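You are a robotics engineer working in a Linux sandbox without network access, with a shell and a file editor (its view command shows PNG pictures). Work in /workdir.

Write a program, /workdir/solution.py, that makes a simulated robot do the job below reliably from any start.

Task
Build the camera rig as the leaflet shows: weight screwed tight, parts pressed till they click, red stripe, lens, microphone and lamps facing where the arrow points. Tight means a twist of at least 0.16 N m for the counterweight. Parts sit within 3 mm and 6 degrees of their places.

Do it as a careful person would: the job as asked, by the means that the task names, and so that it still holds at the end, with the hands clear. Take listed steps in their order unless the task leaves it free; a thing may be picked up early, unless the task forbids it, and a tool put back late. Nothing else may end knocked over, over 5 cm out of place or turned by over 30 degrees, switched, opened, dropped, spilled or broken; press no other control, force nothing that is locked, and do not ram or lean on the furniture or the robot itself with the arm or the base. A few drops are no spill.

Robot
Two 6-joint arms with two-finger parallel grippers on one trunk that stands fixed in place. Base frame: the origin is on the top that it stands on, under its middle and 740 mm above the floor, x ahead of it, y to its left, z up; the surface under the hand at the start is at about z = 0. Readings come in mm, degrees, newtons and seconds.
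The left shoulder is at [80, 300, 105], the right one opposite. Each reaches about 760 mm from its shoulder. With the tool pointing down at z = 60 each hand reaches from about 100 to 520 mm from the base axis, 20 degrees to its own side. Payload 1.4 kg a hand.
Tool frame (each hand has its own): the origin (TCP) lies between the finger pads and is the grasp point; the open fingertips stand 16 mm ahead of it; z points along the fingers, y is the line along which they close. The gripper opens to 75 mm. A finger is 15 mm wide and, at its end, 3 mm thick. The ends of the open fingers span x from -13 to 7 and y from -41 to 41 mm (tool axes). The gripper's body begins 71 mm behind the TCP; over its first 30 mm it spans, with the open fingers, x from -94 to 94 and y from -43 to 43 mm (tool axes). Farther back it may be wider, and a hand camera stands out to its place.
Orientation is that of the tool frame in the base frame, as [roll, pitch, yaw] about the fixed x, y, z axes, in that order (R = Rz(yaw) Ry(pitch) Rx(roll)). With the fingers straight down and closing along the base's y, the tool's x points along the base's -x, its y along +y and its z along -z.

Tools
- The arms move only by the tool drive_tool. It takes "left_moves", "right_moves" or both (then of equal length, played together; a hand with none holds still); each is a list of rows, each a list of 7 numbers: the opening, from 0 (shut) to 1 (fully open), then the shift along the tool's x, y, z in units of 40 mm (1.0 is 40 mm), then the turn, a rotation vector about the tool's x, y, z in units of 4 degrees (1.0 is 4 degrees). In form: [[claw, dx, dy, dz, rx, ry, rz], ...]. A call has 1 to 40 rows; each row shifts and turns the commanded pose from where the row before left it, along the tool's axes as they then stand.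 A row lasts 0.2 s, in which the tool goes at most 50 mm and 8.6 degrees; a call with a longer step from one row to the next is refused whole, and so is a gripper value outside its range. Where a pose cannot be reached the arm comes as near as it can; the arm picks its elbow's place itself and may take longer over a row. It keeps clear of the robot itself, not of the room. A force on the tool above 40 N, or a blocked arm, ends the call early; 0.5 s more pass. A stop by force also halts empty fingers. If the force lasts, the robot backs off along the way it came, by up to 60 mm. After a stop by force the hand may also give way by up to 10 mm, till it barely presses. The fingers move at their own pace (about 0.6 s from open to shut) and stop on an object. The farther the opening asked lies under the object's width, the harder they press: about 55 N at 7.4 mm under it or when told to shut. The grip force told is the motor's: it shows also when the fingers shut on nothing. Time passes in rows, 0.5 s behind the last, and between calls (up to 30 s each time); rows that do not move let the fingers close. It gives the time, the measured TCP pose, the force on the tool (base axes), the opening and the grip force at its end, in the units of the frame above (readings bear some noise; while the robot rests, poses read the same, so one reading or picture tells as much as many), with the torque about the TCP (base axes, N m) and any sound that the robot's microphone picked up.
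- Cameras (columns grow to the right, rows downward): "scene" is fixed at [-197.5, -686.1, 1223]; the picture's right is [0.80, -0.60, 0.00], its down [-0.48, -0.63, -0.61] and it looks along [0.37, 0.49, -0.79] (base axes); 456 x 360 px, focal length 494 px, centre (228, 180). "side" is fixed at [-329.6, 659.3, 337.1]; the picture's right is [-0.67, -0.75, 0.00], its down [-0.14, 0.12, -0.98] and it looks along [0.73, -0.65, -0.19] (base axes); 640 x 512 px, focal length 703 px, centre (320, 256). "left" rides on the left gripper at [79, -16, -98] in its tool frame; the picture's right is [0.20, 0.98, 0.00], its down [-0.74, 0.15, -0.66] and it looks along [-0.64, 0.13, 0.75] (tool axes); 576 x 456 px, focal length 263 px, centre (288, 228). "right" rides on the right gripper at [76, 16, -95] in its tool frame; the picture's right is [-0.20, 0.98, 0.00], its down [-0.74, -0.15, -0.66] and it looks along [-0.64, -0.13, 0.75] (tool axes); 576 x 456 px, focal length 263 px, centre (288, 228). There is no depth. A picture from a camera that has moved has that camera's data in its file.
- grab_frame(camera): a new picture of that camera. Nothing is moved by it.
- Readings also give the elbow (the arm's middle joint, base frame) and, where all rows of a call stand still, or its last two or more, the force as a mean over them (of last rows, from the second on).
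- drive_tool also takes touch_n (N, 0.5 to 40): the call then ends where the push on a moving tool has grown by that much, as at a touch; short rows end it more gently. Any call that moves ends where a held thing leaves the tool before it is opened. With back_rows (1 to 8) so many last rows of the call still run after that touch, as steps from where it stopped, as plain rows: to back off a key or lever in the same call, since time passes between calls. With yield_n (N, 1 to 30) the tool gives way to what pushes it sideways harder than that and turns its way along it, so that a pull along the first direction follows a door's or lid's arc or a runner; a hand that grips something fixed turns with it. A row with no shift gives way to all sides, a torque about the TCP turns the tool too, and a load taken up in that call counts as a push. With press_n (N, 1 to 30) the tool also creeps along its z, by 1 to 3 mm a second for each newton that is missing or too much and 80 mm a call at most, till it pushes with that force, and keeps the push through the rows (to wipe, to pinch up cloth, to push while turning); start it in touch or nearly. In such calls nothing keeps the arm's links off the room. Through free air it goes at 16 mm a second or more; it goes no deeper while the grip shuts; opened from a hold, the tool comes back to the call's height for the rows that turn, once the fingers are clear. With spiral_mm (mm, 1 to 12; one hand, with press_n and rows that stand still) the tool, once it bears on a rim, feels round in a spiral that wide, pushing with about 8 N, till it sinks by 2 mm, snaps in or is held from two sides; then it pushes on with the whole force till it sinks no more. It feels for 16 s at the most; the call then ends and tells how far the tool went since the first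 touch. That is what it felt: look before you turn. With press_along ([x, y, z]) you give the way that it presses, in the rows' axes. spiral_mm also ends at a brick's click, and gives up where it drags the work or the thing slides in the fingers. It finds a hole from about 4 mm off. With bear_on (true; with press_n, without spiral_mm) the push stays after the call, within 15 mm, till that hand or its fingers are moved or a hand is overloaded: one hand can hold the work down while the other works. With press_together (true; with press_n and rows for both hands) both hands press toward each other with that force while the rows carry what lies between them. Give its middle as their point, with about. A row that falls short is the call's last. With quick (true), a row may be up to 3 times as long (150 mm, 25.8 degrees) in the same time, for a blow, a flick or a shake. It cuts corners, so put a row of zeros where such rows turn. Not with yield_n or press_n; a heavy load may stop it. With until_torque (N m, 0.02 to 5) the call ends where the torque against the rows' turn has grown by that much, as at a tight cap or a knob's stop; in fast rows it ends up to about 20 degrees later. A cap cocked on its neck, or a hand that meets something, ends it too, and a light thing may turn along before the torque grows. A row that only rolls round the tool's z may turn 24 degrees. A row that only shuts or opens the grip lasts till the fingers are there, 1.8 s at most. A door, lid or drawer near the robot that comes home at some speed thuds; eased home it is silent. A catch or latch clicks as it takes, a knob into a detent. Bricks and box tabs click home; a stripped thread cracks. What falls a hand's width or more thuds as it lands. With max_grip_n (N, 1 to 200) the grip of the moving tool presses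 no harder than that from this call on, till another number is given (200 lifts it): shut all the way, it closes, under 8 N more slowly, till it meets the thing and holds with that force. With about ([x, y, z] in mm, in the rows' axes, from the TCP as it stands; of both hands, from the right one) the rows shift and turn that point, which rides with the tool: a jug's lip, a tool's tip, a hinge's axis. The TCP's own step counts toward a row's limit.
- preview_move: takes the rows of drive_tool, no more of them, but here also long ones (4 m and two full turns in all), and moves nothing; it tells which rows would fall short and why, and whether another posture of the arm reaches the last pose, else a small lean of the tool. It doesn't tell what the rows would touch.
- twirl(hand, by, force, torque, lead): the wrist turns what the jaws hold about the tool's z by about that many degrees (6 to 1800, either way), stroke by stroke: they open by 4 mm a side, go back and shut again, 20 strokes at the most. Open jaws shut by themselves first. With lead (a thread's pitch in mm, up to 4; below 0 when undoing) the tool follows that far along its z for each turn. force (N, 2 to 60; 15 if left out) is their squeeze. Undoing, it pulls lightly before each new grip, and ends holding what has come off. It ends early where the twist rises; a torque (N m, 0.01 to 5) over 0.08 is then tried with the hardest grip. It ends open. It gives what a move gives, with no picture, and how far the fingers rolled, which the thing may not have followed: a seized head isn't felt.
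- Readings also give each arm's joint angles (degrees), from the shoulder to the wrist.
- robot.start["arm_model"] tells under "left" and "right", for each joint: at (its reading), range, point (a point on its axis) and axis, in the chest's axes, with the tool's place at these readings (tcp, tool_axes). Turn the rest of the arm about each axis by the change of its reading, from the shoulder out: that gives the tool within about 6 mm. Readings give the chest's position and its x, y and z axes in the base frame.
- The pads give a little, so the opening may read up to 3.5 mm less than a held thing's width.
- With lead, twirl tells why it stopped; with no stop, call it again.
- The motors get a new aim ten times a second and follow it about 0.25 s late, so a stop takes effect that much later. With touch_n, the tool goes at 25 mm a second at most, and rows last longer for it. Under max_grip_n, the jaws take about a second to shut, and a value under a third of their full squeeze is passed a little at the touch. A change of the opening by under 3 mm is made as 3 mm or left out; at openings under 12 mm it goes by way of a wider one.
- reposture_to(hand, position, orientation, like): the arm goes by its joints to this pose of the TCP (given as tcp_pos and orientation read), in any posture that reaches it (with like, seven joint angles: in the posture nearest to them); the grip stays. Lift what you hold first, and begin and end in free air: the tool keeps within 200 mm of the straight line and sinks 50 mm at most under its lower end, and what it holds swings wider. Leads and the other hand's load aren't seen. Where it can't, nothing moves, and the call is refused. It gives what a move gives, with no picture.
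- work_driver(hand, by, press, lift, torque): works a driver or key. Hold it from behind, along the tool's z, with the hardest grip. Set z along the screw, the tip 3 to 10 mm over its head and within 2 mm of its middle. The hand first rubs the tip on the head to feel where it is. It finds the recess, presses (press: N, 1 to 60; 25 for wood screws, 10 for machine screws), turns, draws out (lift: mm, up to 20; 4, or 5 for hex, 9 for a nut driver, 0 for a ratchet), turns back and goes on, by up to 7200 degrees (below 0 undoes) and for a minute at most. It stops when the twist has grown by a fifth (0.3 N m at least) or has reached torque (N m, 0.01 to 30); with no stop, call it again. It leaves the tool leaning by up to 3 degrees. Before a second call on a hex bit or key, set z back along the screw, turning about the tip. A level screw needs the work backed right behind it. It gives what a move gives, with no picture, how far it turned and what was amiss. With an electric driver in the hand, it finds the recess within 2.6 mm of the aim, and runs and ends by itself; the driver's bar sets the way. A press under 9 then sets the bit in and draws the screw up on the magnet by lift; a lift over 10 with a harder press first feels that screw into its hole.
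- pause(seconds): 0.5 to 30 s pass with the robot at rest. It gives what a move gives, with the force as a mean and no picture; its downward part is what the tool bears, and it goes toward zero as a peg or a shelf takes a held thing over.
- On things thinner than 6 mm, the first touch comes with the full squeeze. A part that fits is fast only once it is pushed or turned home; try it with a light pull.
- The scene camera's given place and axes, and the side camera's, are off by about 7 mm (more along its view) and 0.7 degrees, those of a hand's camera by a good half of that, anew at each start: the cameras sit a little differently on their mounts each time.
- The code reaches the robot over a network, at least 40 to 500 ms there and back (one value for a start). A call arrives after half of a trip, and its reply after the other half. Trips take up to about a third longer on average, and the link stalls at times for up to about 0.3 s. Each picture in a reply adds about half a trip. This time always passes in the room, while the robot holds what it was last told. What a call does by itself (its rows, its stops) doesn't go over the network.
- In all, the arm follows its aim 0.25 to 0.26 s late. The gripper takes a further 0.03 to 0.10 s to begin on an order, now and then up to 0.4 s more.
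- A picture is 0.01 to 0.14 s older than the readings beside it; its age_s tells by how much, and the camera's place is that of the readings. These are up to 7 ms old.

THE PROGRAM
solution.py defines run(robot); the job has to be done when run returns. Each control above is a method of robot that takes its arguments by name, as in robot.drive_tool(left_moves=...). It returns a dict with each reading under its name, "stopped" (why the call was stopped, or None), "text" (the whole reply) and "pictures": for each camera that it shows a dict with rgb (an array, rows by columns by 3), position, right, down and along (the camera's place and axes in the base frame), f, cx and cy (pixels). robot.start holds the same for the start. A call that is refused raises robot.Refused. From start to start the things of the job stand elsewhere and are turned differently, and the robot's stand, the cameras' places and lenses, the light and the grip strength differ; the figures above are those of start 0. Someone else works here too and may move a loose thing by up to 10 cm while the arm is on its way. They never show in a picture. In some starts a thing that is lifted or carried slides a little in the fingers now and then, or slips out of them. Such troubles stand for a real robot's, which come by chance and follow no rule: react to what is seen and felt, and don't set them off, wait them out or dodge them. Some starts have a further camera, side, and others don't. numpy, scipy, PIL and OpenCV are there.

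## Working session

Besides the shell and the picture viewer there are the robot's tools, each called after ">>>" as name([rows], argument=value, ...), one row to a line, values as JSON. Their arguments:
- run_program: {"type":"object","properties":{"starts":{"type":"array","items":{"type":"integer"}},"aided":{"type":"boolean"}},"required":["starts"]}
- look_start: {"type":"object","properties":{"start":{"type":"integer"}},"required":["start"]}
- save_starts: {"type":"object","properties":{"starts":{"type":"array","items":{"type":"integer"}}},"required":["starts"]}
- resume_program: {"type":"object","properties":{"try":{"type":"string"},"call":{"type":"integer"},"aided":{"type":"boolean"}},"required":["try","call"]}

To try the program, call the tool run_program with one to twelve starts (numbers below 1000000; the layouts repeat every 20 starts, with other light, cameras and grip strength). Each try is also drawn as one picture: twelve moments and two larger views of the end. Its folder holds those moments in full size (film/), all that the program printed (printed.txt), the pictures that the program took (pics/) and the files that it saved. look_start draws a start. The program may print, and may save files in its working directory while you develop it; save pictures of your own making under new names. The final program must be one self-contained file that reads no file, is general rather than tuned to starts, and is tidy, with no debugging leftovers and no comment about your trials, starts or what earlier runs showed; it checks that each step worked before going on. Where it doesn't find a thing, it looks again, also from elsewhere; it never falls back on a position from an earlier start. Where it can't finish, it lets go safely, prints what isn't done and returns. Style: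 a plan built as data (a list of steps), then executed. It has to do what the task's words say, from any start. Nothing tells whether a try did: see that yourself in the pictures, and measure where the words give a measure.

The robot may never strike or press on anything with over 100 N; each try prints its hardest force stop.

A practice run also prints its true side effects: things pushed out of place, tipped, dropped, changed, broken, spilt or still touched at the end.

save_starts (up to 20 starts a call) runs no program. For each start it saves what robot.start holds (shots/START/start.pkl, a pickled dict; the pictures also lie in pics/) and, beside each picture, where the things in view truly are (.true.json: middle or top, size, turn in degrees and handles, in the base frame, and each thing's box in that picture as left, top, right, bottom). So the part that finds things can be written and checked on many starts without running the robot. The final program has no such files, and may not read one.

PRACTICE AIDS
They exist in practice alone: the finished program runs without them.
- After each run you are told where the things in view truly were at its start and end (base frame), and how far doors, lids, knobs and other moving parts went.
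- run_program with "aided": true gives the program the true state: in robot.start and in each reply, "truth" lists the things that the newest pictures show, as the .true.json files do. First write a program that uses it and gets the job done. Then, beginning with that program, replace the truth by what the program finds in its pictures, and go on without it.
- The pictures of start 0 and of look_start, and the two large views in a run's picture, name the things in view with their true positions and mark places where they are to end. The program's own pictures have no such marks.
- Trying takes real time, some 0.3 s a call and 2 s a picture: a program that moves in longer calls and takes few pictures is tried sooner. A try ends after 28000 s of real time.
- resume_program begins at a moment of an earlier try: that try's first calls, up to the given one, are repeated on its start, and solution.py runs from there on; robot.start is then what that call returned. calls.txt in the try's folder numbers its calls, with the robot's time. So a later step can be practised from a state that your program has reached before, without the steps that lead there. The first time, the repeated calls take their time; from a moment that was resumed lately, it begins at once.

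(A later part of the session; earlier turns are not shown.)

```bash
cd /workdir && cat src/f_world.py src/g_search.py
```

```text
# ---------------------------------------------------------------- where everything is


class Body:
    """One thing. Its pose T is given in its parent's frame: the base, a hand or another body."""

    def __init__(self, name, part):
        self.name, self.part = name, part
        self.T = self.parent = self.slots = None

    @property
    def shape(self):
        return self.part.shape

    @property
    def found(self):
        return self.T is not None and (self.parent.found if isinstance(self.parent, Body) else True)

    @property
    def held(self):
        return isinstance(self.parent, Arm)

    def correct(self, step):
        if self.T is not None:
            self.T = nudged(self.T, step)

    def place(self):
        return self.T if self.parent is None else self.parent.place() @ self.T

    def middle(self):
        return apply(self.place(), self.shape.middle)

    def jacobian(self, size):
        J = np.zeros((6, size)) if self.parent is None else adjoint(inv(self.T)) @ self.parent.jacobian(size)
        J[:, self.slots] += np.eye(6)
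        return J


class World:
    """A joint estimate (a Kalman filter) of the arms' errors and the bodies' poses."""

    def __init__(self, robot):
        self.robot, self.heard = robot, ''
        self.members, self.bodies, self.doubted, self.cov = [], [], {}, np.zeros((0, 0))
        self.arms = [self.add(Arm(name, robot.start), Arm.SPREAD) for name in ('left', 'right')]
        for arm in self.arms:
            J = arm.jacobian(len(self.cov))[:3]
            self.cov = self.posterior(J.T @ J / 3.0 ** 2)

    def add(self, member, deviations):
        size = len(self.cov)
        member.slots = np.arange(size, size + len(deviations))
        self.cov = np.pad(self.cov, (0, len(deviations)))
        self.cov[member.slots, member.slots] = np.square(deviations)
        self.members.append(member)
        return member

    def new_body(self, name, part):
        self.bodies.append(self.add(Body(name, part), np.zeros(6)))
        return self.bodies[-1]

    def known(self):
        return [body for body in self.bodies if body.found]

    def doubt(self, body):
        """Marks a body as one to be searched for, with where it was last thought to be."""
        self.doubted[body] = body.place() if body.found else None

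    def clicked(self):
        return 'snap' in self.heard or 'click' in self.heard

    def other(self, arm):
        return self.arms[1 - self.arms.index(arm)]

    def held_by(self, arm):
        return next((body for body in self.known() if body.parent is arm), None)

    def solids(self, body):
        """The solids of a body and of all that is on it, in its frame."""
        riders = [other for other in self.bodies if other.parent is body]
        return body.shape.solids + [solid.moved(rider.T) for rider in riders for solid in self.solids(rider)]

    def put(self, body, T, deviations, parent=None):
        """Sets a body's pose afresh; the deviations are along and about its parent's axes."""
        body.T, body.parent = T, parent
        self.cov[body.slots], self.cov[:, body.slots] = 0, 0
        self.loosen(body, deviations)

    def rename(self, body, like):
        """Describes a symmetric body by a like pose."""
        A = adjoint(inv(like))
        body.T = body.T @ like
        self.cov[body.slots] = A @ self.cov[body.slots]
        self.cov[:, body.slots] = self.cov[:, body.slots] @ A.T

    def loosen(self, body, deviations):
        """Allows for a body having moved; in a hand it turns about the pads."""
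        frame = pose() if body.held else pose(body.T[:3, 3])
        self.cov[np.ix_(body.slots, body.slots)] += freedom(body.T, frame, deviations)

    def unsettle(self, arm, deviations):
        """Allows for an arm being bent by more than the model tells."""
        rest = arm.slots[Arm.REST]
        self.cov[rest, rest] += np.square(deviations)

    def posterior(self, information):
        cov = np.linalg.solve(np.eye(len(self.cov)) + self.cov @ information, self.cov)
        return (cov + cov.T) / 2

    def read(self, reply):
        self.heard += str(reply.get('heard', ''))
        for arm in self.arms:
            self.stand(arm, tool_reading(reply, arm.name))
            arm.opening = reply[f'{arm.name}_opening']

    def stand(self, arm, reading):
        """Takes the arm to stand at this reading. Its leftover error fades as it moves."""
        distance, angle = gap(arm.reading, reading)
        keep, rest = np.exp(-distance / 250 - angle / 40 - 0.003), arm.slots[Arm.REST]
        arm.reading = reading
        arm.errors[Arm.REST] *= keep
        self.cov[rest] *= keep
        self.cov[:, rest] *= keep
        self.cov[rest, rest] += (1 - keep ** 2) * Arm.REST_SPREAD ** 2

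    def snap(self, arm):
        """A new view from a hand's camera."""
        reply = self.robot.grab_frame(camera=arm.name)
        self.heard += str(reply.get('heard', ''))
        view = View(reply['pictures'][arm.name])
        view.arm, view.reading, view.opening = arm, arm.reading, arm.opening
        view.robot = np.concatenate([arm.link_balls(arm.joints())[:-3]] + [a.balls() for a in self.arms if a is not arm])
        self.mount_camera(view)
        return view

    def mount_camera(self, view):
        """Places a view's camera as now estimated, and blinds it where the robot shows."""
        arm = view.arm
        view.T = arm.place(view.reading) @ arm.mount
        doubt = np.sqrt(self.cov.diagonal()[arm.slots[Arm.MOUNT]][:3].max())
        view.hide([apply(inv(arm.mount), piece) for piece in finger_outlines(view.opening)],
                  carried(inv(view.T), view.robot), int(3 + 3 * doubt))

    def links(self, arm, bodies):
        """Each body's pose in the arm's camera, and its step for a step of each unknown."""
        size, back = len(self.cov), inv(arm.place() @ arm.mount)
        camera = adjoint(inv(arm.mount)) @ arm.jacobian(size)
        camera[:, arm.slots[Arm.MOUNT]] += np.eye(6)
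        seen = [back @ body.place() for body in bodies]
        return seen, [body.jacobian(size) - adjoint(inv(T)) @ camera for body, T in zip(bodies, seen)]

    def shift(self, step):
        for member in self.members:
            member.correct(step[member.slots])

    def hints(self, view, bodies):
        """Searches by colour for bodies whose outline is too uncertain to be matched at once.

        Returns a step of the unknowns that fits what it found, and the information to start from."""
        size, known = len(self.cov), self.known()
        information, pull = np.zeros((size, size)), np.zeros(size)
        seen, links = self.links(view.arm, known)
        scene = [(body.shape, T) for body, T in zip(known, seen)]
        for body in bodies:
            k, cov = known.index(body), self.posterior(information)
            outline, doubt = Outline(view, scene, k), links[k] @ cov @ links[k].T
            if outline.weight.sum() > 10 and outline.doubt(view, seen[k], doubt) > 3:
                others = [(b.part, T) for b, T in zip(known, seen) if b is not body and b.name != 'board']
                expected = nudged(seen[k], links[k] @ cov @ pull)
                found = Silhouettes([view], [np.eye(4)], others).around(body.part, expected, doubt)
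                weight = np.diag(spread(2.5, np.degrees(2.5 / body.shape.radius)) ** -2)
                information += links[k].T @ weight @ links[k]
                pull += links[k].T @ weight @ difference(seen[k], found)
        return self.posterior(information) @ pull, information

    def fit(self, view, doubtful=(), ignored=()):
        """Updates the estimate by the edges in a view, unless they disagree with it.

        Returns for each body how much of its outline should show, and what share of that does."""
        arm, bodies, size = view.arm, self.known(), len(self.cov)
        self.stand(arm, view.reading)
        moved, information = self.hints(view, doubtful)
        self.shift(moved)
        shown, fitting = {}, {body: body not in ignored for body in bodies}
        for stage, least_blur in enumerate((1.6, 1.2, 0.9, 0.7, 0.7)):
            seen, links = self.links(arm, bodies)
            scene = [(body.shape, T) for body, T in zip(bodies, seen)]
            cov, outlines, blurs = self.posterior(information), {}, {}
            for k, body in enumerate(bodies):
                outline = Outline(view, scene, k) if body.part.exact and body not in ignored else None
                if outline and outline.weight.sum() > 2:
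                    doubt = outline.doubt(view, seen[k], links[k] @ cov @ links[k].T)
                    blurs[k] = np.clip(1.5 * doubt, least_blur, 6 / (1 + stage))
                    outline.match(view, int(1.5 + 2.6 * blurs[k]))
                    outlines[k] = outline
            for _ in range(3):
                information, pull = np.zeros((size, size)), np.zeros(size)
                for k, outline in outlines.items():
                    if fitting[bodies[k]]:
                        H, g = outline.evidence(view, seen[k], blurs[k], bodies[k].shape.radius)
                        information += links[k].T @ H @ links[k]
                        pull += links[k].T @ g
                step = self.posterior(information) @ (pull + information @ moved) - moved
                self.shift(step)
                moved += step
                seen = [nudged(T, link @ step) for T, link in zip(seen, links)]
            shown = {bodies[k]: outline.support(view, seen[k]) for k, outline in outlines.items()}
            if stage >= 2:
                fitting.update({body: share > 0.5 for body, (_, share) in shown.items()})
            if stage >= 3 and max(blurs.values(), default=0) < 0.8:
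                break
        if sum(length * (share - 0.6) for length, share in shown.values()) > 0:
            self.cov = self.posterior(information)
        else:
            self.shift(-moved)
        view.T = arm.place() @ arm.mount
        return shown


# ---------------------------------------------------------------- finding things


class Silhouettes:
    """Scores poses of a part by how well the colours in some views agree with it."""

    def __init__(self, views, cameras, known):
        """cameras are the views' poses. known lists (part, pose) of things that hide or explain pixels."""
        self.views, self.cameras, self.depths, self.unexplained = views, cameras, [], []
        for view, camera in zip(views, cameras):
            h, w = view.blind.shape
            scene = [(part.shape, inv(camera) @ T) for part, T in known]
            depth, stuff = cast(view.rays(np.mgrid[2.5:w:6, 2.5:h:6].T.reshape(-1, 2)), scene)
            depth += np.where(stuff == STUFF['print'], -15, 8)
            depth = cv2.resize(np.float32(depth).reshape(-(-h // 6), -1), (w, h), interpolation=cv2.INTER_NEAREST)
            depth[view.blind] = depth[[0, -1]] = depth[:, [0, -1]] = -np.inf
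            masks = np.zeros((FAMILY.max() + 1, h, w), np.uint8)
            for shape, T in (entry for entry, (part, _) in zip(scene, known) if part.exact):
                points = apply(T, shape.rims)
                ahead = points[:, 2] > 15
                pixels = np.clip(view.project(points), -4000, 4000).round().astype(np.int32)
                for k in np.unique(shape.owner[ahead]):
                    cv2.fillConvexPoly(masks[FAMILY[shape.stuff[k]]], cv2.convexHull(pixels[ahead & (shape.owner == k)]), 1)
            self.depths.append(depth)
            self.unexplained.append(np.array([cv2.dilate(mask, np.ones((3, 3), np.uint8)) == 0 for mask in masks]))

    def lookup(self, k, points, stuff, perfect=False):
        """The likeness of points, given in the frame of view k's camera, to their stuff."""
        view = self.views[k]
        h, w = view.blind.shape
        scale = np.float32(view.f) / np.maximum(points[..., 2], np.float32(0.01))
        x = np.clip(points[..., 0] * scale + np.float32(view.centre[0] + 0.5), 0, w - 1).astype(np.int32)
        y = np.clip(points[..., 1] * scale + np.float32(view.centre[1] + 0.5), 0, h - 1).astype(np.int32)
        pixel = y * w + x
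        value = np.int8(25) if perfect else view.likeness.take(stuff * h * w + pixel)
        telling = (value < 0) | self.unexplained[k].take(FAMILY[stuff] * h * w + pixel)
        return value * (telling & (points[..., 2] < self.depths[k].take(pixel)))

    def score(self, part, poses, perfect=False):
        """The area that agrees, less what disagrees or spills into the halo; if perfect, all the area in view."""
        skin, total = part.skin, np.zeros(len(poses))
        for k, camera in enumerate(self.cameras):
            T = (inv(camera) @ poses).astype(np.float32)
            middle = T[:, :3, :3] @ part.shape.middle + T[:, :3, 3]
            radius, view = part.shape.radius, self.views[k]
            near = np.flatnonzero((np.abs(middle[:, :2]) - radius < (middle[:, 2:] + radius) * view.centre / view.f).all(1))
            T, middle = T[near], middle[near]
            facing = (-(middle[:, None] @ T[:, :3, :3])[:, 0] @ DIRECTIONS.T).argmax(1)
            turn, shift = T[:, :3, :3].transpose(0, 2, 1), T[:, None, :3, 3]
            areas = skin.areas[facing]
            gain = (self.lookup(k, skin.points.astype(np.float32) @ turn + shift, skin.stuff, perfect) * areas).sum(1)
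            if not perfect:
                gain -= areas.sum(1) * np.maximum(self.lookup(k, skin.halos[facing] @ turn + shift, skin.main), 0).mean(1)
            closeness = (400 / np.maximum(np.linalg.norm(middle, axis=1), 80)) ** 1.5
            total[near] += closeness * gain / 25
        return total

    def around(self, part, T, cov):
        """The best pose near T, drawn with the covariance of a step from it."""
        chance = np.random.default_rng(0)
        values, vectors = np.linalg.eigh(cov)
        root = vectors * np.sqrt(np.maximum(values, 0))
        mean, width = np.zeros(6), 1.5 * np.eye(6)
        for _ in range(9):
            draws = mean + chance.normal(size=(400, 6)) @ width
            steps = draws @ root.T
            scores = self.score(part, T @ stepped(steps))
            scores -= 0.004 * np.abs(scores).max() * (draws ** 2).sum(1)
            best = draws[np.argsort(-scores)[:40]]
            mean, width = best.mean(0), np.linalg.cholesky(1.3 * np.cov(best.T) + 1e-4 * np.eye(6)).T
        return nudged(T, root @ mean)

    def spots(self, stuff, heights, size, unlikely):
        """Places above the table at which the views agree with a stuff, the best first."""
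        grid = np.mgrid[110:690:6, -720:720:6].astype(np.float32).transpose(1, 2, 0)
        votes = np.full(grid.shape[:2], -np.inf)
        for height in heights:
            points = np.concatenate([grid, np.full_like(grid[..., :1], height)], -1)
            layer = sum(np.maximum(self.lookup(k, apply(inv(camera), points), stuff), -9.0)
                        for k, camera in enumerate(self.cameras))
            votes = np.maximum(votes, layer)
        far = np.hypot(grid[..., 0] - 60, 1.3 * np.maximum(np.abs(grid[..., 1]) - 300, 0)) > 640
        votes[far | unlikely(points)] = -10
        votes = ndimage.gaussian_filter(np.maximum(votes, -10), 1.3)
        while votes.max() > 3:
            spot = grid[np.unravel_index(votes.argmax(), votes.shape)]
            votes[np.linalg.norm(grid - spot, axis=2) < size] = 0
            yield spot


def stepped(steps):
    """The poses that these steps lead to."""
    T = np.tile(np.eye(4), (len(steps), 1, 1))
    T[:, :3, :3], T[:, :3, 3] = Rotation.from_rotvec(steps[:, 3:]).as_matrix(), steps[:, :3]
    return T


SIDES_DOWN = [np.eye(3), rot(EX, 90), rot(EX, -90), rot(EY, 90), rot(EY, -90), rot(EX, 180)]
UPRIGHT = np.diag(spread((8, 8, 0.01), (0.01, 0.01, 5)) ** 2)


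class Finder:
    """Looks for one body in views whose cameras are placed, given the other bodies."""

    def __init__(self, world, views, body):
        self.views, self.body, self.part = views, body, body.part
        self.loose, self.chance = len(self.part.grasps) > 0, np.random.default_rng(0)
        self.others = [other for other in world.known() if other is not body]
        self.floors = [other for other in self.others if other.name in ('board', 'foot') and self.part.exact]
        self.floors *= body.name not in ('board', 'foot')
        known = [(b.part, b.place()) for b in self.others if b.name != 'board' or not self.part.exact]
        self.silhouettes = Silhouettes(views, [view.T for view in views], known)

    def rested(self, poses):
        """The poses, raised or lowered until the part lies on the table, the board or the foot."""
        points = carried(poses, self.part.balls)[..., :3]
        floor = np.full(points.shape[:2], BOARD_TOP if self.body.name == 'foot' else 0.0)
        for other in self.floors:
            _, _, high, rounding = other.part.boxes[0]
            over = (np.abs(apply(inv(other.place()), points)[..., :2]) < high[:2]).all(2)
            floor[over] = np.maximum(floor[over], other.place()[2, 3] + high[2] + rounding)
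        poses = poses.copy()
        poses[:, 2, 3] += (floor - points[..., 2]).max(1)
        return poses

    def seeds(self, place, scatter, copies):
        """Poses of the part on each of its sides and at many headings, with its middle about a place."""
        sides = np.repeat(SIDES_DOWN[:6 if self.loose else 1], 18 * copies, 0)
        steps = self.chance.normal(size=(len(sides), 6)) * spread(scatter, 0)
        steps[:, :2] += place[:2]
        steps[:, 5] = np.arange(len(sides)) * np.radians(20 / copies)
        poses = stepped(steps)
        poses[:, :3, :3] = poses[:, :3, :3] @ sides
        return self.rested(poses @ pose(-self.part.shape.middle))

    def evolve(self, poses, scales, parents, brood):
        """Betters the poses by random steps of these scales, from ever fewer parents. Returns them with their scores."""
        shape, chance, scores = self.part.shape, self.chance, self.rate(poses)
        for scale, keep in zip(scales, np.geomspace(*parents, len(scales)).round()):
            chosen = self.distinct(poses, scores, keep)
            poses, scores = poses[chosen], scores[chosen]
            children = np.repeat(poses, brood // keep, 0)
            steps = scale * chance.normal(size=(len(children), 6)) * chance.uniform(0.3, 1.2, (len(children), 1))
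            steps *= spread(5 + 0.12 * (shape.high - shape.low), (18, 18, min(18, 1000 / shape.radius)))
            steps[:, 3:5] *= self.loose * (chance.random((len(children), 1)) < 0.4)
            steps[:, 3:] *= chance.random((len(children), 1)) < 0.7
            children = children @ pose(shape.middle)
            children[:, :3, 3] += (children[:, :3, :3] @ steps[:, :3, None])[:, :, 0]
            children[:, :3, :3] = stepped(steps)[:, :3, :3] @ children[:, :3, :3]
            children = self.rested(children @ pose(-shape.middle))
            poses, scores = np.r_[poses, children], np.r_[scores, self.rate(children)]
        return poses, scores

    def sites(self):
        """Places at which the colours speak for the part, the best first, each with its rough score."""
        shape, found = self.part.shape, []
        size = np.clip(0.5 * shape.radius, 22, 60)
        heights = np.linspace(6, BOARD_TOP + 0.8 * shape.high[2], 4)
        for spot in itertools.islice(self.silhouettes.spots(self.part.skin.main, heights, size, self.unlikely), 32):
            poses, scores = self.evolve(self.seeds(spot, 4, 1), (1, 0.8, 0.6, 0.4), (5, 2), 40)
            found.append((scores.max(), poses[scores.argmax()]))
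        places = []
        for score, T in sorted(found, key=lambda site: -site[0]):
            middle = apply(T, shape.middle)
            if score > 0 and all(norm((middle - place)[:2]) > size for place in places):
                places.append(middle)
                yield score, T

    def candidates(self, T, count):
        """The distinct poses about the place of T that explain the colours best."""
        seeds = np.r_[[T], self.seeds(apply(T, self.part.shape.middle), 5, 4)]
        poses, scores = self.evolve(seeds, np.geomspace(1, 0.12, 11), (24, 2 * count), 240 if self.loose else 100)
        return poses[self.distinct(poses, scores, count, 2)]

    def rate(self, poses):
        """The colour score: a little less for poses that lean or lie, much less inside a tub or the leaflet."""
        scores = self.silhouettes.score(self.part, poses)
        lean = np.arccos(np.minimum(np.abs(poses[:, 2, :3]).max(1), 1))
        doubt = 0.12 * np.minimum(lean, 0.3) + 0.02 * (poses[:, 2, 2] < 0.7)
        return scores - np.abs(scores) * (doubt + 0.8 * self.unlikely(poses[:, :3] @ np.r_[self.part.shape.middle, 1]))

    def unlikely(self, points):
        """Whether points lie in a tub or the leaflet."""
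        inside = np.zeros(points.shape[:-1], bool)
        for other in (other for other in self.others if not other.part.exact):
            xy = apply(inv(other.place()), points)[..., :2]
            inside |= ((xy > other.shape.low[:2]) & (xy < other.shape.high[:2])).all(-1)
        return inside

    def distinct(self, poses, scores, count, apartness=1):
        """Indices of the best poses, leaving out those close to a better one."""
        shape, chosen, free = self.part.shape, [], scores.copy()
        probes = np.c_[shape.middle + 0.5 * shape.radius * np.r_[np.eye(3), -np.eye(3)], np.ones(6)].T
        marks = (poses @ probes)[:, :3]
        while len(chosen) < count and np.isfinite(free.max()):
            chosen.append(free.argmax())
            near = np.flatnonzero(np.linalg.norm(marks.mean(2) - marks[chosen[-1]].mean(1), axis=1) < shape.radius)
            like = (poses[chosen[-1]] @ self.part.symmetries @ probes)[:, None, :3]
            apart = np.linalg.norm(marks[near] - like, axis=2).max(2).min(0)
            free[near[apart < apartness * min(0.25 * shape.radius, 20)]] = -np.inf
        return chosen

    def polish(self, T, cov):
        """Fits the pose to the edges in the views. Returns it with its outline's length and the share found."""
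        shape, start = self.part.shape, T
        sizes = [view.sees(view.project(apply(inv(view.T) @ T, self.part.skin.points))).mean()
                 / norm(view.T[:3, 3] - apply(T, shape.middle)) for view in self.views]
        views = [self.views[k] for k in np.argsort(sizes)[::-1][:6] if sizes[k] > 0]
        scenes = [[(b.shape, inv(view.T) @ b.place()) for b in self.others] for view in views]
        prior, outlines = np.linalg.inv(cov), []
        for blur in (3, 1.8, 1.1, 0.8):
            outlines = [(view, Outline(view, [(shape, inv(view.T) @ T), *scene], 0, most=200))
                        for view, scene in zip(views, scenes)]
            outlines = [(view, outline) for view, outline in outlines if outline.weight.sum() > 1]
            for view, outline in outlines:
                outline.match(view, int(1.5 + 2.6 * blur))
            for _ in range(4):
                terms = [outline.evidence(view, inv(view.T) @ T, blur, shape.radius) for view, outline in outlines]
                T = nudged(T, np.linalg.solve(prior + sum(H for H, _ in terms),
                                              prior @ difference(T, start) + sum(g for _, g in terms)))
        shown = np.array([outline.support(view, inv(view.T) @ T) for view, outline in outlines] + [(1e-3, 0)])
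        return T, shown[:, 0].sum(), np.average(shown[:, 1], weights=shown[:, 0])

    def agreement(self, T):
        """From -1 to 1: how well the colours agree with a pose."""
        score, most = [self.silhouettes.score(self.part, T[None], perfect)[0] for perfect in (False, True)]
        return score / (most + 0.1 * self.part.skin.areas.sum(1).mean())

    def denies(self, T):
        """Whether the views would show the body at this pose, and do not."""
        score, most = [self.silhouettes.score(self.part, T[None], perfect)[0] for perfect in (False, True)]
        return most > 0.2 * self.part.skin.areas.sum(1).mean() and score < 0.1 * most

    def near(self, T, cov):
        """The pose that suits the views best, of T and of those that it may have moved to."""
        guesses = [T] + [self.silhouettes.around(self.part, T, scale ** 2 * cov) for scale in (0.4, 1)]
        fits = [self.polish(guess, 0.1 * cov) for guess in guesses]
        merits = [(length * share + 5) / (length + 15) + 0.3 * self.agreement(found) for found, length, share in fits]
        return fits[np.argmax(np.add(merits, (0.06, 0, 0)))][0]

    def fit_on_floor(self, T, cov):
        """Polishes a pose, but does not let it sink into what it lies on."""
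        fit = self.polish(T, cov)
        if fit[2] > 0.45 and self.part.stray(T, fit[0]) > 6:
            fit = self.polish(fit[0], cov)
        T = self.rested(fit[0][None])[0]
        if T[2, 3] > fit[0][2, 3] + 2:
            return self.polish(T, freedom(T, pose(apply(T, self.part.shape.middle)), spread((4, 4, 0.01), (0.3, 0.3, 4))))
        return fit

    def merit(self, T, length, share):
        least_share, least_agreement = (0.6, 0.15) if self.part.exact else (0.2, 0.4)
        fitting = length > 12 and share > least_share and self.agreement(T) > least_agreement
        return self.rate(T[None])[0] * share ** 2 if fitting else 0

    def best(self, candidates):
        """The merit and the fit of the best of the candidates and of its like turned round."""
        cov = np.diag(spread(8, 8) ** 2) if self.loose else UPRIGHT
        fits = [self.fit_on_floor(T, cov) for T in candidates]
        if len(self.part.symmetries) == 1 and self.part.exact:
            T = max(fits, key=lambda fit: self.merit(*fit))[0]
            fits.append(self.fit_on_floor(T @ turned(pose(), rot(EZ, 180), self.part.shape.middle), cov))
        return max(((self.merit(*fit), fit) for fit in fits), key=lambda option: option[0])

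    def search(self, guesses):
        """The best pose of the guesses and at the sites, and whether it stands flat; or None."""
        merit, fit = self.best(guesses) if len(guesses) else (0, None)
        for rough, T in itertools.islice(self.sites(), 8):
            if merit > 1.3 * rough or (merit > 0 and not self.part.exact) or (merit > 0.6 * rough and fit[2] > 0.88):
                break
            merit, fit = max((merit, fit), self.best(self.candidates(T, 4)), key=lambda option: option[0])
        if merit <= 0:
            return None
        T = fit[0]
        if self.loose and angle_between(T[:3, 2], EZ) < 12:
            level = turned(T, turn_between(T[:3, 2], EZ), apply(T, self.part.shape.middle))
            flat = self.polish(self.rested(level[None])[0], UPRIGHT)
            if flat[2] > fit[2] - 0.1 and self.merit(*flat) > 0.6 * merit:
                return flat[0], True
        return T, not self.loose
```

```bash
cd /workdir && cat src/e_arm.py src/h_planning.py
```

```text
# ---------------------------------------------------------------- the arms

JOINT_PLACES = np.array([(0, 0, 0), (20, 0, 0), (0, 0, 264.1), (0, 0, 252.2), (0, 0, 74.0), (0, 0, 0)])
JOINT_AXES = (2, 1, 1, 1, 0, 2)
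JOINT_RANGES = np.array([(-110, 110), (-60, 116), (18, 159), (-72, 100), (-80, 80), (-116, 116)], float)
JOINT_STIFFNESS = np.array([300, 380, 330, 29, 20, 12], float)
WRIST_TO_TCP = np.array([44.0, 0, 166.3])
LINK_MASSES = ((1, 1.4, (0, 0, 132)), (2, 1.0, (0, 0, 126)), (3, 0.45, (-40, 0, 74)),
               (4, 0.4, (0, 0, 35)), (5, 0.7, (9, 0, 86)))
FULL_OPENING = 75.0
# A finger's cross-sections: z, lowest x, highest x, thickness.
FINGER = np.array([(15.5, -4, 7.5, 3), (0, -16, 9, 6), (-20, -33, 10, 12), (-38, -47, 11, 17), (-62, -64, 11, 23)])


def link_frames(q):
    """The frames of the six links and of the tool at joint angles q, from the shoulder's base."""
    angles = np.radians(q)
    frames = np.empty(angles.shape[:-1] + (7, 4, 4))
    T = np.eye(4)
    for j, axis in enumerate(JOINT_AXES):
        step = np.tile(pose(JOINT_PLACES[j]), angles.shape[:-1] + (1, 1))
        a, b = (axis + 1) % 3, (axis + 2) % 3
        step[..., a, a] = step[..., b, b] = np.cos(angles[..., j])
        step[..., b, a] = np.sin(angles[..., j])
        step[..., a, b] = -step[..., b, a]
        frames[..., j, :, :] = T = T @ step
    frames[..., 6, :, :] = T @ pose(WRIST_TO_TCP)
    return frames


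def solve_joints(T):
    """Joint angles for tool poses T. Out of reach, the elbow comes out straight."""
    shoulder, upper, fore, link = np.linalg.norm(JOINT_PLACES[1:5], axis=1)
    wrist = T[..., :3, 3] - T[..., :3, :3] @ WRIST_TO_TCP
    heading = np.arctan2(wrist[..., 1], wrist[..., 0])
    outward = np.stack([np.cos(heading), np.sin(heading), 0 * heading], -1)
    x, z = T[..., :3, 0], T[..., :3, 2]
    pitch = np.arctan2((z * outward).sum(-1), z[..., 2]) % (2 * np.pi)
    side = np.arcsin(np.clip((z * cross(outward, EZ)).sum(-1), -1, 1))
    hinge = np.cos(pitch)[..., None] * outward - np.sin(pitch)[..., None] * EZ
    roll = np.arctan2((x * cross(z, hinge)).sum(-1), (x * hinge).sum(-1))
    r = (wrist * outward).sum(-1) - shoulder - link * np.sin(pitch)
    h = wrist[..., 2] - link * np.cos(pitch)
    elbow = np.arccos(np.clip((r * r + h * h - upper ** 2 - fore ** 2) / (2 * upper * fore), -1, 1))
    lean = np.arctan2(r, h) - np.arctan2(fore * np.sin(elbow), upper + fore * np.cos(elbow))
    return np.degrees(np.stack([heading, lean, elbow, pitch - lean - elbow, side, roll], -1))


def gravity_torques(frames):
    torques = np.zeros(frames.shape[:-3] + (6,))
    for link, mass, place in LINK_MASSES:
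        middle = frames[..., link, :3, :] @ np.r_[place, 1]
        for j in range(link + 1):
            moment = cross(middle - frames[..., j, :3, 3], -9.81e-3 * mass * EZ)
            torques[..., j] += (moment * frames[..., j, :3, JOINT_AXES[j]]).sum(-1)
    return torques


def finger_outlines(opening):
    """Corners of convex pieces that cover the fingers and their slide, in the tool's frame."""
    pieces = [box((-92, 8), max(opening + 46, 70), (-72, -61), 'hand').corners,
              box((-92, 10), 90, (-110, -72), 'hand').corners]
    for side in (-1, 1):
        rings = [[(x, side * (opening / 2 + y), z) for x in (x0, x1) for y in (0, thick)]
                 for z, x0, x1, thick in FINGER]
        pieces += [np.array(a + b) for a, b in zip(rings, rings[1:])]
    return pieces


def ball_row(start, end, radius, count):
    return np.c_[np.linspace(start, end, count), np.full(count, radius)]


def finger_balls(opening):
    """Balls (x, y, z, radius) that fill both fingers."""
    rows = []
    for z in (14, 9, 3, -4, -12, -21, -32, -44, -56):
        x0, x1, thick = [np.interp(-z, -FINGER[:, 0], column) for column in FINGER.T[1:]]
        radius = thick / 2
        for side in (-1, 1):
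            y = side * (opening / 2 + radius)
            rows.append(ball_row((x0 + radius / 2, y, z), (x1 - radius / 2, y, z), radius,
                                 int((x1 - x0) / (radius + 6)) + 2))
    return np.concatenate(rows)


WRIST_BALLS = ball_row((-44, 0, -105), (-44, 0, -180), 35, 4)


def hand_balls(opening, camera=np.array([80, 0, -97])):
    """Balls that fill the gripper with its fingers and its camera."""
    edge = max(32, opening / 2 + 10)
    return np.concatenate(
        [finger_balls(opening), WRIST_BALLS,
         ball_row((-80, 0, -95), (-80, 0, -95), 22, 1), ball_row((-10, 0, -125), camera + (5, 0, -10), 11, 6),
         ball_row(camera + (9, 0, -9), camera + (9, 0, -9), 24, 1)]
        + [ball_row((-82, y, -70), (0, y, -70), 16, 5) for y in np.linspace(-edge, edge, 5)])


LINK_BALLS = ((1, ball_row((0, 0, 110), (0, 0, 264), 46, 4)), (2, ball_row((-45, 0, 10), (0, 0, 252), 40, 7)),
              (3, ball_row((-15, 0, 0), (-58, 0, 74), 42, 3)))


def tool_reading(reply, hand):
    R = Rotation.from_euler('xyz', reply[f'{hand}_orientation'], degrees=True).as_matrix()
    return pose(reply[f'{hand}_tcp_pos'], R)


class Arm:
    """One arm: its readings, and the estimate of how its true pose differs from them."""

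    # The unknowns: joint offsets, sag and play under gravity, and small steps of
    # the base, of the camera's mount and of the tool (whatever else is left).
    OFFSET, SAG, PLAY, BASE, MOUNT, REST = (slice(6 * i, 6 * i + 6) for i in range(6))
    REST_SPREAD = spread(0.8, 0.2)
    SPREAD = np.r_[(1.5, 1.5, 1.5, 3.5, 3, 3), (0, 0.12, 0.12, 0.4, 0.4, 0.4), (0, 0.2, 0.2, 0.25, 0.25, 0.25),
                   spread(15, 0.5), spread(4, 0.5), REST_SPREAD]

    def __init__(self, name, start):
        self.name = name
        self.side = 1 if name == 'left' else -1
        joints = np.array(start['arm_model'][name]['point']) + start['chest position']
        self.given_base = pose((*joints[0, :2], joints[1, 2]))
        self.errors = np.zeros(len(self.SPREAD))
        self.slots = self.grip = None
        self.reading = tool_reading(start, name)
        self.claw = self.opening = min(start[f'{name}_opening'], FULL_OPENING)
        self.given_mount = inv(self.reading) @ View(start['pictures'][name]).T

    def correct(self, step):
        self.errors += step

    @property
    def base(self):
        return nudged(self.given_base, self.errors[self.BASE])

    @property
    def mount(self):
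        return nudged(self.given_mount, self.errors[self.MOUNT])

    def deflection(self, q):
        torques = gravity_torques(link_frames(q))
        return (self.errors[self.OFFSET] + self.errors[self.SAG] * torques
                + self.errors[self.PLAY] * np.tanh(torques / 0.08))

    def joints(self, reading=None):
        """The true joint angles at a reading of the tool's pose."""
        q = solve_joints(inv(self.given_base) @ (self.reading if reading is None else reading))
        return q + self.deflection(q)

    def place(self, reading=None):
        """The tool's true pose."""
        return nudged(self.tool_at(self.joints(reading)), self.errors[self.REST])

    def tool_at(self, q):
        return self.base @ link_frames(q)[..., 6, :, :]

    def solve(self, T):
        return solve_joints(inv(self.base) @ T)

    def eased(self, T):
        """The tool poses T, leant outwards about the TCP as far as the wrist needs to reach them."""
        T = T.copy()
        for _ in range(3):
            q = self.solve(T)
            excess = np.clip(q[..., 3] - min(self.errors[self.OFFSET][3], 0) - JOINT_RANGES[3, 1] + 4, 0, 15)
            heading = np.radians(q[..., 0])
            axis = np.stack([np.sin(heading), -np.cos(heading), 0 * heading], -1)
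            lean = Rotation.from_rotvec((0.7 * np.radians(excess)[..., None] * axis).reshape(-1, 3))
            T[..., :3, :3] = lean.as_matrix().reshape(T[..., :3, :3].shape) @ T[..., :3, :3]
        return T

    def readings_for(self, T):
        """What the tool's pose reads when it truly is at T."""
        true = self.solve(T @ inv(nudged(np.eye(4), self.errors[self.REST])))
        q = true
        for _ in range(3):
            q = true - self.deflection(q)
        return self.given_base @ link_frames(q)[..., 6, :, :]

    def margin(self, q):
        """Degrees to the nearest joint limit, both as read and as it truly is."""
        offset = self.errors[self.OFFSET]
        low, high = JOINT_RANGES[:, 0] + np.maximum(offset, 0), JOINT_RANGES[:, 1] + np.minimum(offset, 0)
        return np.minimum(q - low, high - q).min(-1)

    def jacobian(self, size):
        """The tool's step for a step of each unknown."""
        frames = link_frames(self.joints())
        back = inv(frames[6])
        turns = np.radians([adjoint(back @ frames[j])[:, 3 + axis] for j, axis in enumerate(JOINT_AXES)]).T
        torques = gravity_torques(frames)
        J = np.zeros((6, size))
        J[:, self.slots] = np.hstack([turns, turns * torques, turns * np.tanh(torques / 0.08),
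                                      adjoint(back), np.zeros((6, 6)), np.eye(6)])
        return J

    def lead(self, force, point):
        """The pose to aim at, so that the soft joints put a force (N) on a point that does not give way."""
        q = solve_joints(inv(self.given_base) @ self.reading)
        frames = self.base @ link_frames(self.joints())
        torques = [cross(point - frames[j, :3, 3], force) @ frames[j, :3, axis] / 1000 for j, axis in enumerate(JOINT_AXES)]
        return self.given_base @ link_frames(q + np.degrees(torques / JOINT_STIFFNESS))[6]

    def link_balls(self, q):
        """Balls that fill the links at joint angles q, in the base frame."""
        frames = self.base @ link_frames(q)
        return np.concatenate([carried(frames[..., link, :, :], balls) for link, balls in LINK_BALLS], -2)

    def hand_balls(self, opening):
        return hand_balls(opening, self.mount[:3, 3])

    def balls(self):
        """Balls that fill the whole arm as it stands."""
        return np.concatenate([self.link_balls(self.joints()), carried(self.place(), self.hand_balls(self.opening))])


# ---------------------------------------------------------------- planning moves

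HOME = np.array([0, -15, 81, 84, 0, 0], float)
BACK_OFF = 55.0
LIFT = 25.0
ENOUGH_ROOM = 25.0


class Setback(Exception):
    """Something went otherwise than planned, and the step is to be taken up afresh."""


class Miss(Setback):
    """A setback that has left everything where it is known to be."""


class Room:
    """What one arm has to keep clear of, as rounded boxes, above the table."""

    def __init__(self, world, arm, without=(), alone=False):
        """alone is for plans that are carried out when the other arm is out of the way."""
        self.arm, self.boxes = arm, []
        for body in world.known():
            if body not in without and body.parent is not arm:
                place = body.place()
                for T, low, high, rounding in body.part.boxes:
                    self.add(place @ T, low, high, rounding)
        self.add(pose(), (-15, -15, 0), (15, 15, 85), 40)
        self.add(pose(100 * EZ, rot(EY, -22)), (-5, -5, 0), (5, 5, 700), 25)
        for other in world.arms:
            self.add(other.base, (-20, -25, -100), (30, 25, 10), 30)
            if other is not arm and not alone:
                self.add_arm(other, other.joints())

    def add_arm(self, arm, q):
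        self.add(arm.tool_at(q), (-80, -45, -190), (90, 45, 0), 25)
        for ball in arm.link_balls(q):
            self.add(pose(), ball[:3], ball[:3], ball[3] + 10)

    def add(self, T, low, high, rounding):
        middle, half = apply(T, np.add(low, high) / 2), np.subtract(high, low) / 2
        reach = np.abs(T[:3, :3]) @ half + rounding + ENOUGH_ROOM
        self.boxes.append([np.float32(v) for v in (middle, T[:3, :3], half, rounding, reach)])

    def clearance(self, balls, table=True):
        """The least distance from each set of balls to anything, up to ENOUGH_ROOM."""
        low, high = (balls[..., :3] - balls[..., 3:]).min(1), (balls[..., :3] + balls[..., 3:]).max(1)
        least = np.minimum(low[:, 2] if table else np.full(len(balls), np.inf), ENOUGH_ROOM)
        for middle, R, half, rounding, reach in self.boxes:
            near = np.flatnonzero(((low < middle + reach) & (high > middle - reach)).all(1) & (least > -5))
            if len(near):
                out = np.abs((balls[near, :, :3] - middle).reshape(-1, 3) @ R) - half
                deepest = np.minimum(np.maximum(np.maximum(out[:, 0], out[:, 1]), out[:, 2]), 0)
                np.maximum(out, 0, out=out)
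                distance = (np.sqrt(np.einsum('ij,ij->i', out, out)) + deepest).reshape(len(near), -1)
                least[near] = np.minimum(least[near], (distance - balls[near, :, 3]).min(1) - rounding)
        return least

    def arm_clearance(self, q, balls):
        """The clearance of the links and of these balls on the tool, at each of the joint angles q."""
        return np.minimum(self.clearance(self.arm.link_balls(q)), self.clearance(carried(self.arm.tool_at(q), balls)))

    def route(self, goal, balls):
        """Joint angles to go through, so that the arm and the balls on its tool stay clear."""
        arm, start = self.arm, self.arm.joints()
        ends = self.arm_clearance(np.array([start, goal]), balls)

        def raised(q, share):
            return q + share * (HOME - q) * [0, 1, 1, 1, 1, 0]

        def above(q, height):
            higher = arm.solve(shifted(arm.tool_at(q), height * EZ))
            return higher if arm.margin(higher) > 0 else raised(q, height / 200)

        def slack(corners):
            q = np.concatenate([joint_steps(arm, a, b, 14, 5) for a, b in zip(corners, corners[1:])])
            tips = arm.tool_at(np.r_[[start, goal], q])[:, :3, 3]
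            away = np.linalg.norm(tips[2:, None] - tips[:2], axis=2)
            needed = np.minimum((np.minimum(0.8 * ends, ends - 1) + 0.15 * away).min(1), ENOUGH_ROOM - 5)
            return (self.arm_clearance(q, balls) - needed).min()

        chance = np.random.default_rng(0)
        options = [[]] + [[raised((start + goal) / 2, share)] for share in (0.3, 0.6)]
        options += [[above(start, height), above(goal, height)] for height in (50, 100)]
        options += [[raised(start, share), raised(goal, share)] for share in (0.3, 0.6, 1)]
        options += [[above(start, 70), raised(start, share), raised(goal, share), above(goal, 70)] for share in (0.7, 1)]
        options += [[raised(q, chance.uniform(0, 1.2)) + chance.normal(0, [12, 8, 8, 12, 15, 25]) for q in (start, goal)]
                    for _ in range(150)]
        best, most = None, -10
        for vias in options:
            if all(arm.margin(q) > 0 for q in vias):
                room = slack([start, *vias, goal])
                if room > most:
                    best, most = [start, *vias, goal], room
                if room >= 0:
                    break
        if best is None:
            raise Setback(f'no clear way for the {arm.name} arm')
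        return best

    def ways_out(self, tools, balls, rises):
        """How an open hand best leaves the tool poses: two poses on its way, and the least room along it.

        It backs off along its fingers or, where rises allows it, goes straight up."""
        arm, poses, rooms = self.arm, [], []
        for way, allowed in ((-tools[:, :3, 2], True), (np.broadcast_to(EZ, (len(tools), 3)), rises)):
            stages = np.array([tools, tools])
            stages[..., :3, 3] += np.array([20, BACK_OFF])[:, None, None] * way
            stages = arm.eased(stages)
            q = arm.solve(stages)
            lean = np.degrees(np.arccos(np.minimum((stages[0, :, :3, 1] * tools[:, :3, 1]).sum(1), 1)))
            room = np.where((arm.margin(q).min(0) > 0) & (lean < 12) & allowed, ENOUGH_ROOM, -np.inf)
            if rooms:
                room[rooms[0] > 12] = -np.inf
            for stage, allowance in zip(q, (2, 6)):
                live = np.flatnonzero(room > 0)
                room[live] = np.minimum(room[live], self.arm_clearance(stage[live], balls) - allowance - lean[live] / 4)
            poses.append(stages)
            rooms.append(room)
        return np.where((rooms[0] >= rooms[1])[:, None, None], *poses), np.maximum(*rooms)

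    def grasp_costs(self, part, places, depth, wanted=True, skew=0):
        """For each place of a part and each grasp: the cost of taking it there, and in which of its like poses.

        depth is how far it has to go straight up. skew is a turn of the tool that the part is left to follow."""
        arm = self.arm
        tools = places[:, None, None] @ part.symmetries[:, None] @ (part.grasps @ pose(R=rot(EX, skew)))
        costs = np.full(tools.shape[:3], np.inf)
        possible = np.broadcast_to(wanted, costs.shape) & (tools[..., 2, 2] < 0.3)
        for grip in dict.fromkeys(part.grips):
            index = np.nonzero(possible & [grip is other for other in part.grips])
            q = arm.solve(np.array([tools[index], pose((depth + 1) * EZ) @ tools[index]]))
            margin, balls = arm.margin(q).min(0), arm.hand_balls(grip.opening(0))
            room = np.where(margin > 0, ENOUGH_ROOM, 0)
            room[room > 1] = self.arm_clearance(q[0, room > 1], balls)
            if (room > 1).any():
                index, margin, q, room = tuple(i[room > 1] for i in index), margin[room > 1], q[0, room > 1], room[room > 1]
                lifted = arm.solve(arm.eased(pose((depth + LIFT) * EZ) @ tools[index]))
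                room = np.min([room, self.ways_out(tools[index], balls, part.rises[index[2]])[1],
                               np.where(arm.margin(lifted) > 0, self.arm_clearance(lifted, balls) - 2, 0)], 0)
                strain = 6 / (margin + 3) + 6 / (np.abs(room) + 2) + 8 / (q[:, 2] + 1) + abs(skew) / 6
                costs[index] = np.where(room > 1, strain, np.inf)
        return costs.min(1), costs.argmin(1)


def joint_steps(arm, start, goal, mm, degrees):
    """Joint angles from start (left out) to goal, in steps of the tool no longer than given."""
    shares = np.linspace(0, 1, 25)
    tools = arm.tool_at(start + shares[:, None] * (goal - start))
    steps = np.array([gap(a, b) for a, b in zip(tools, tools[1:])]) / (mm, degrees)
    effort = np.r_[0, np.cumsum(steps.max(1) + 1e-6)]
    marks = np.linspace(0, effort[-1], int(np.ceil(effort[-1])) + 1)[1:]
    return start + np.interp(marks, effort, shares)[:, None] * (goal - start)
```

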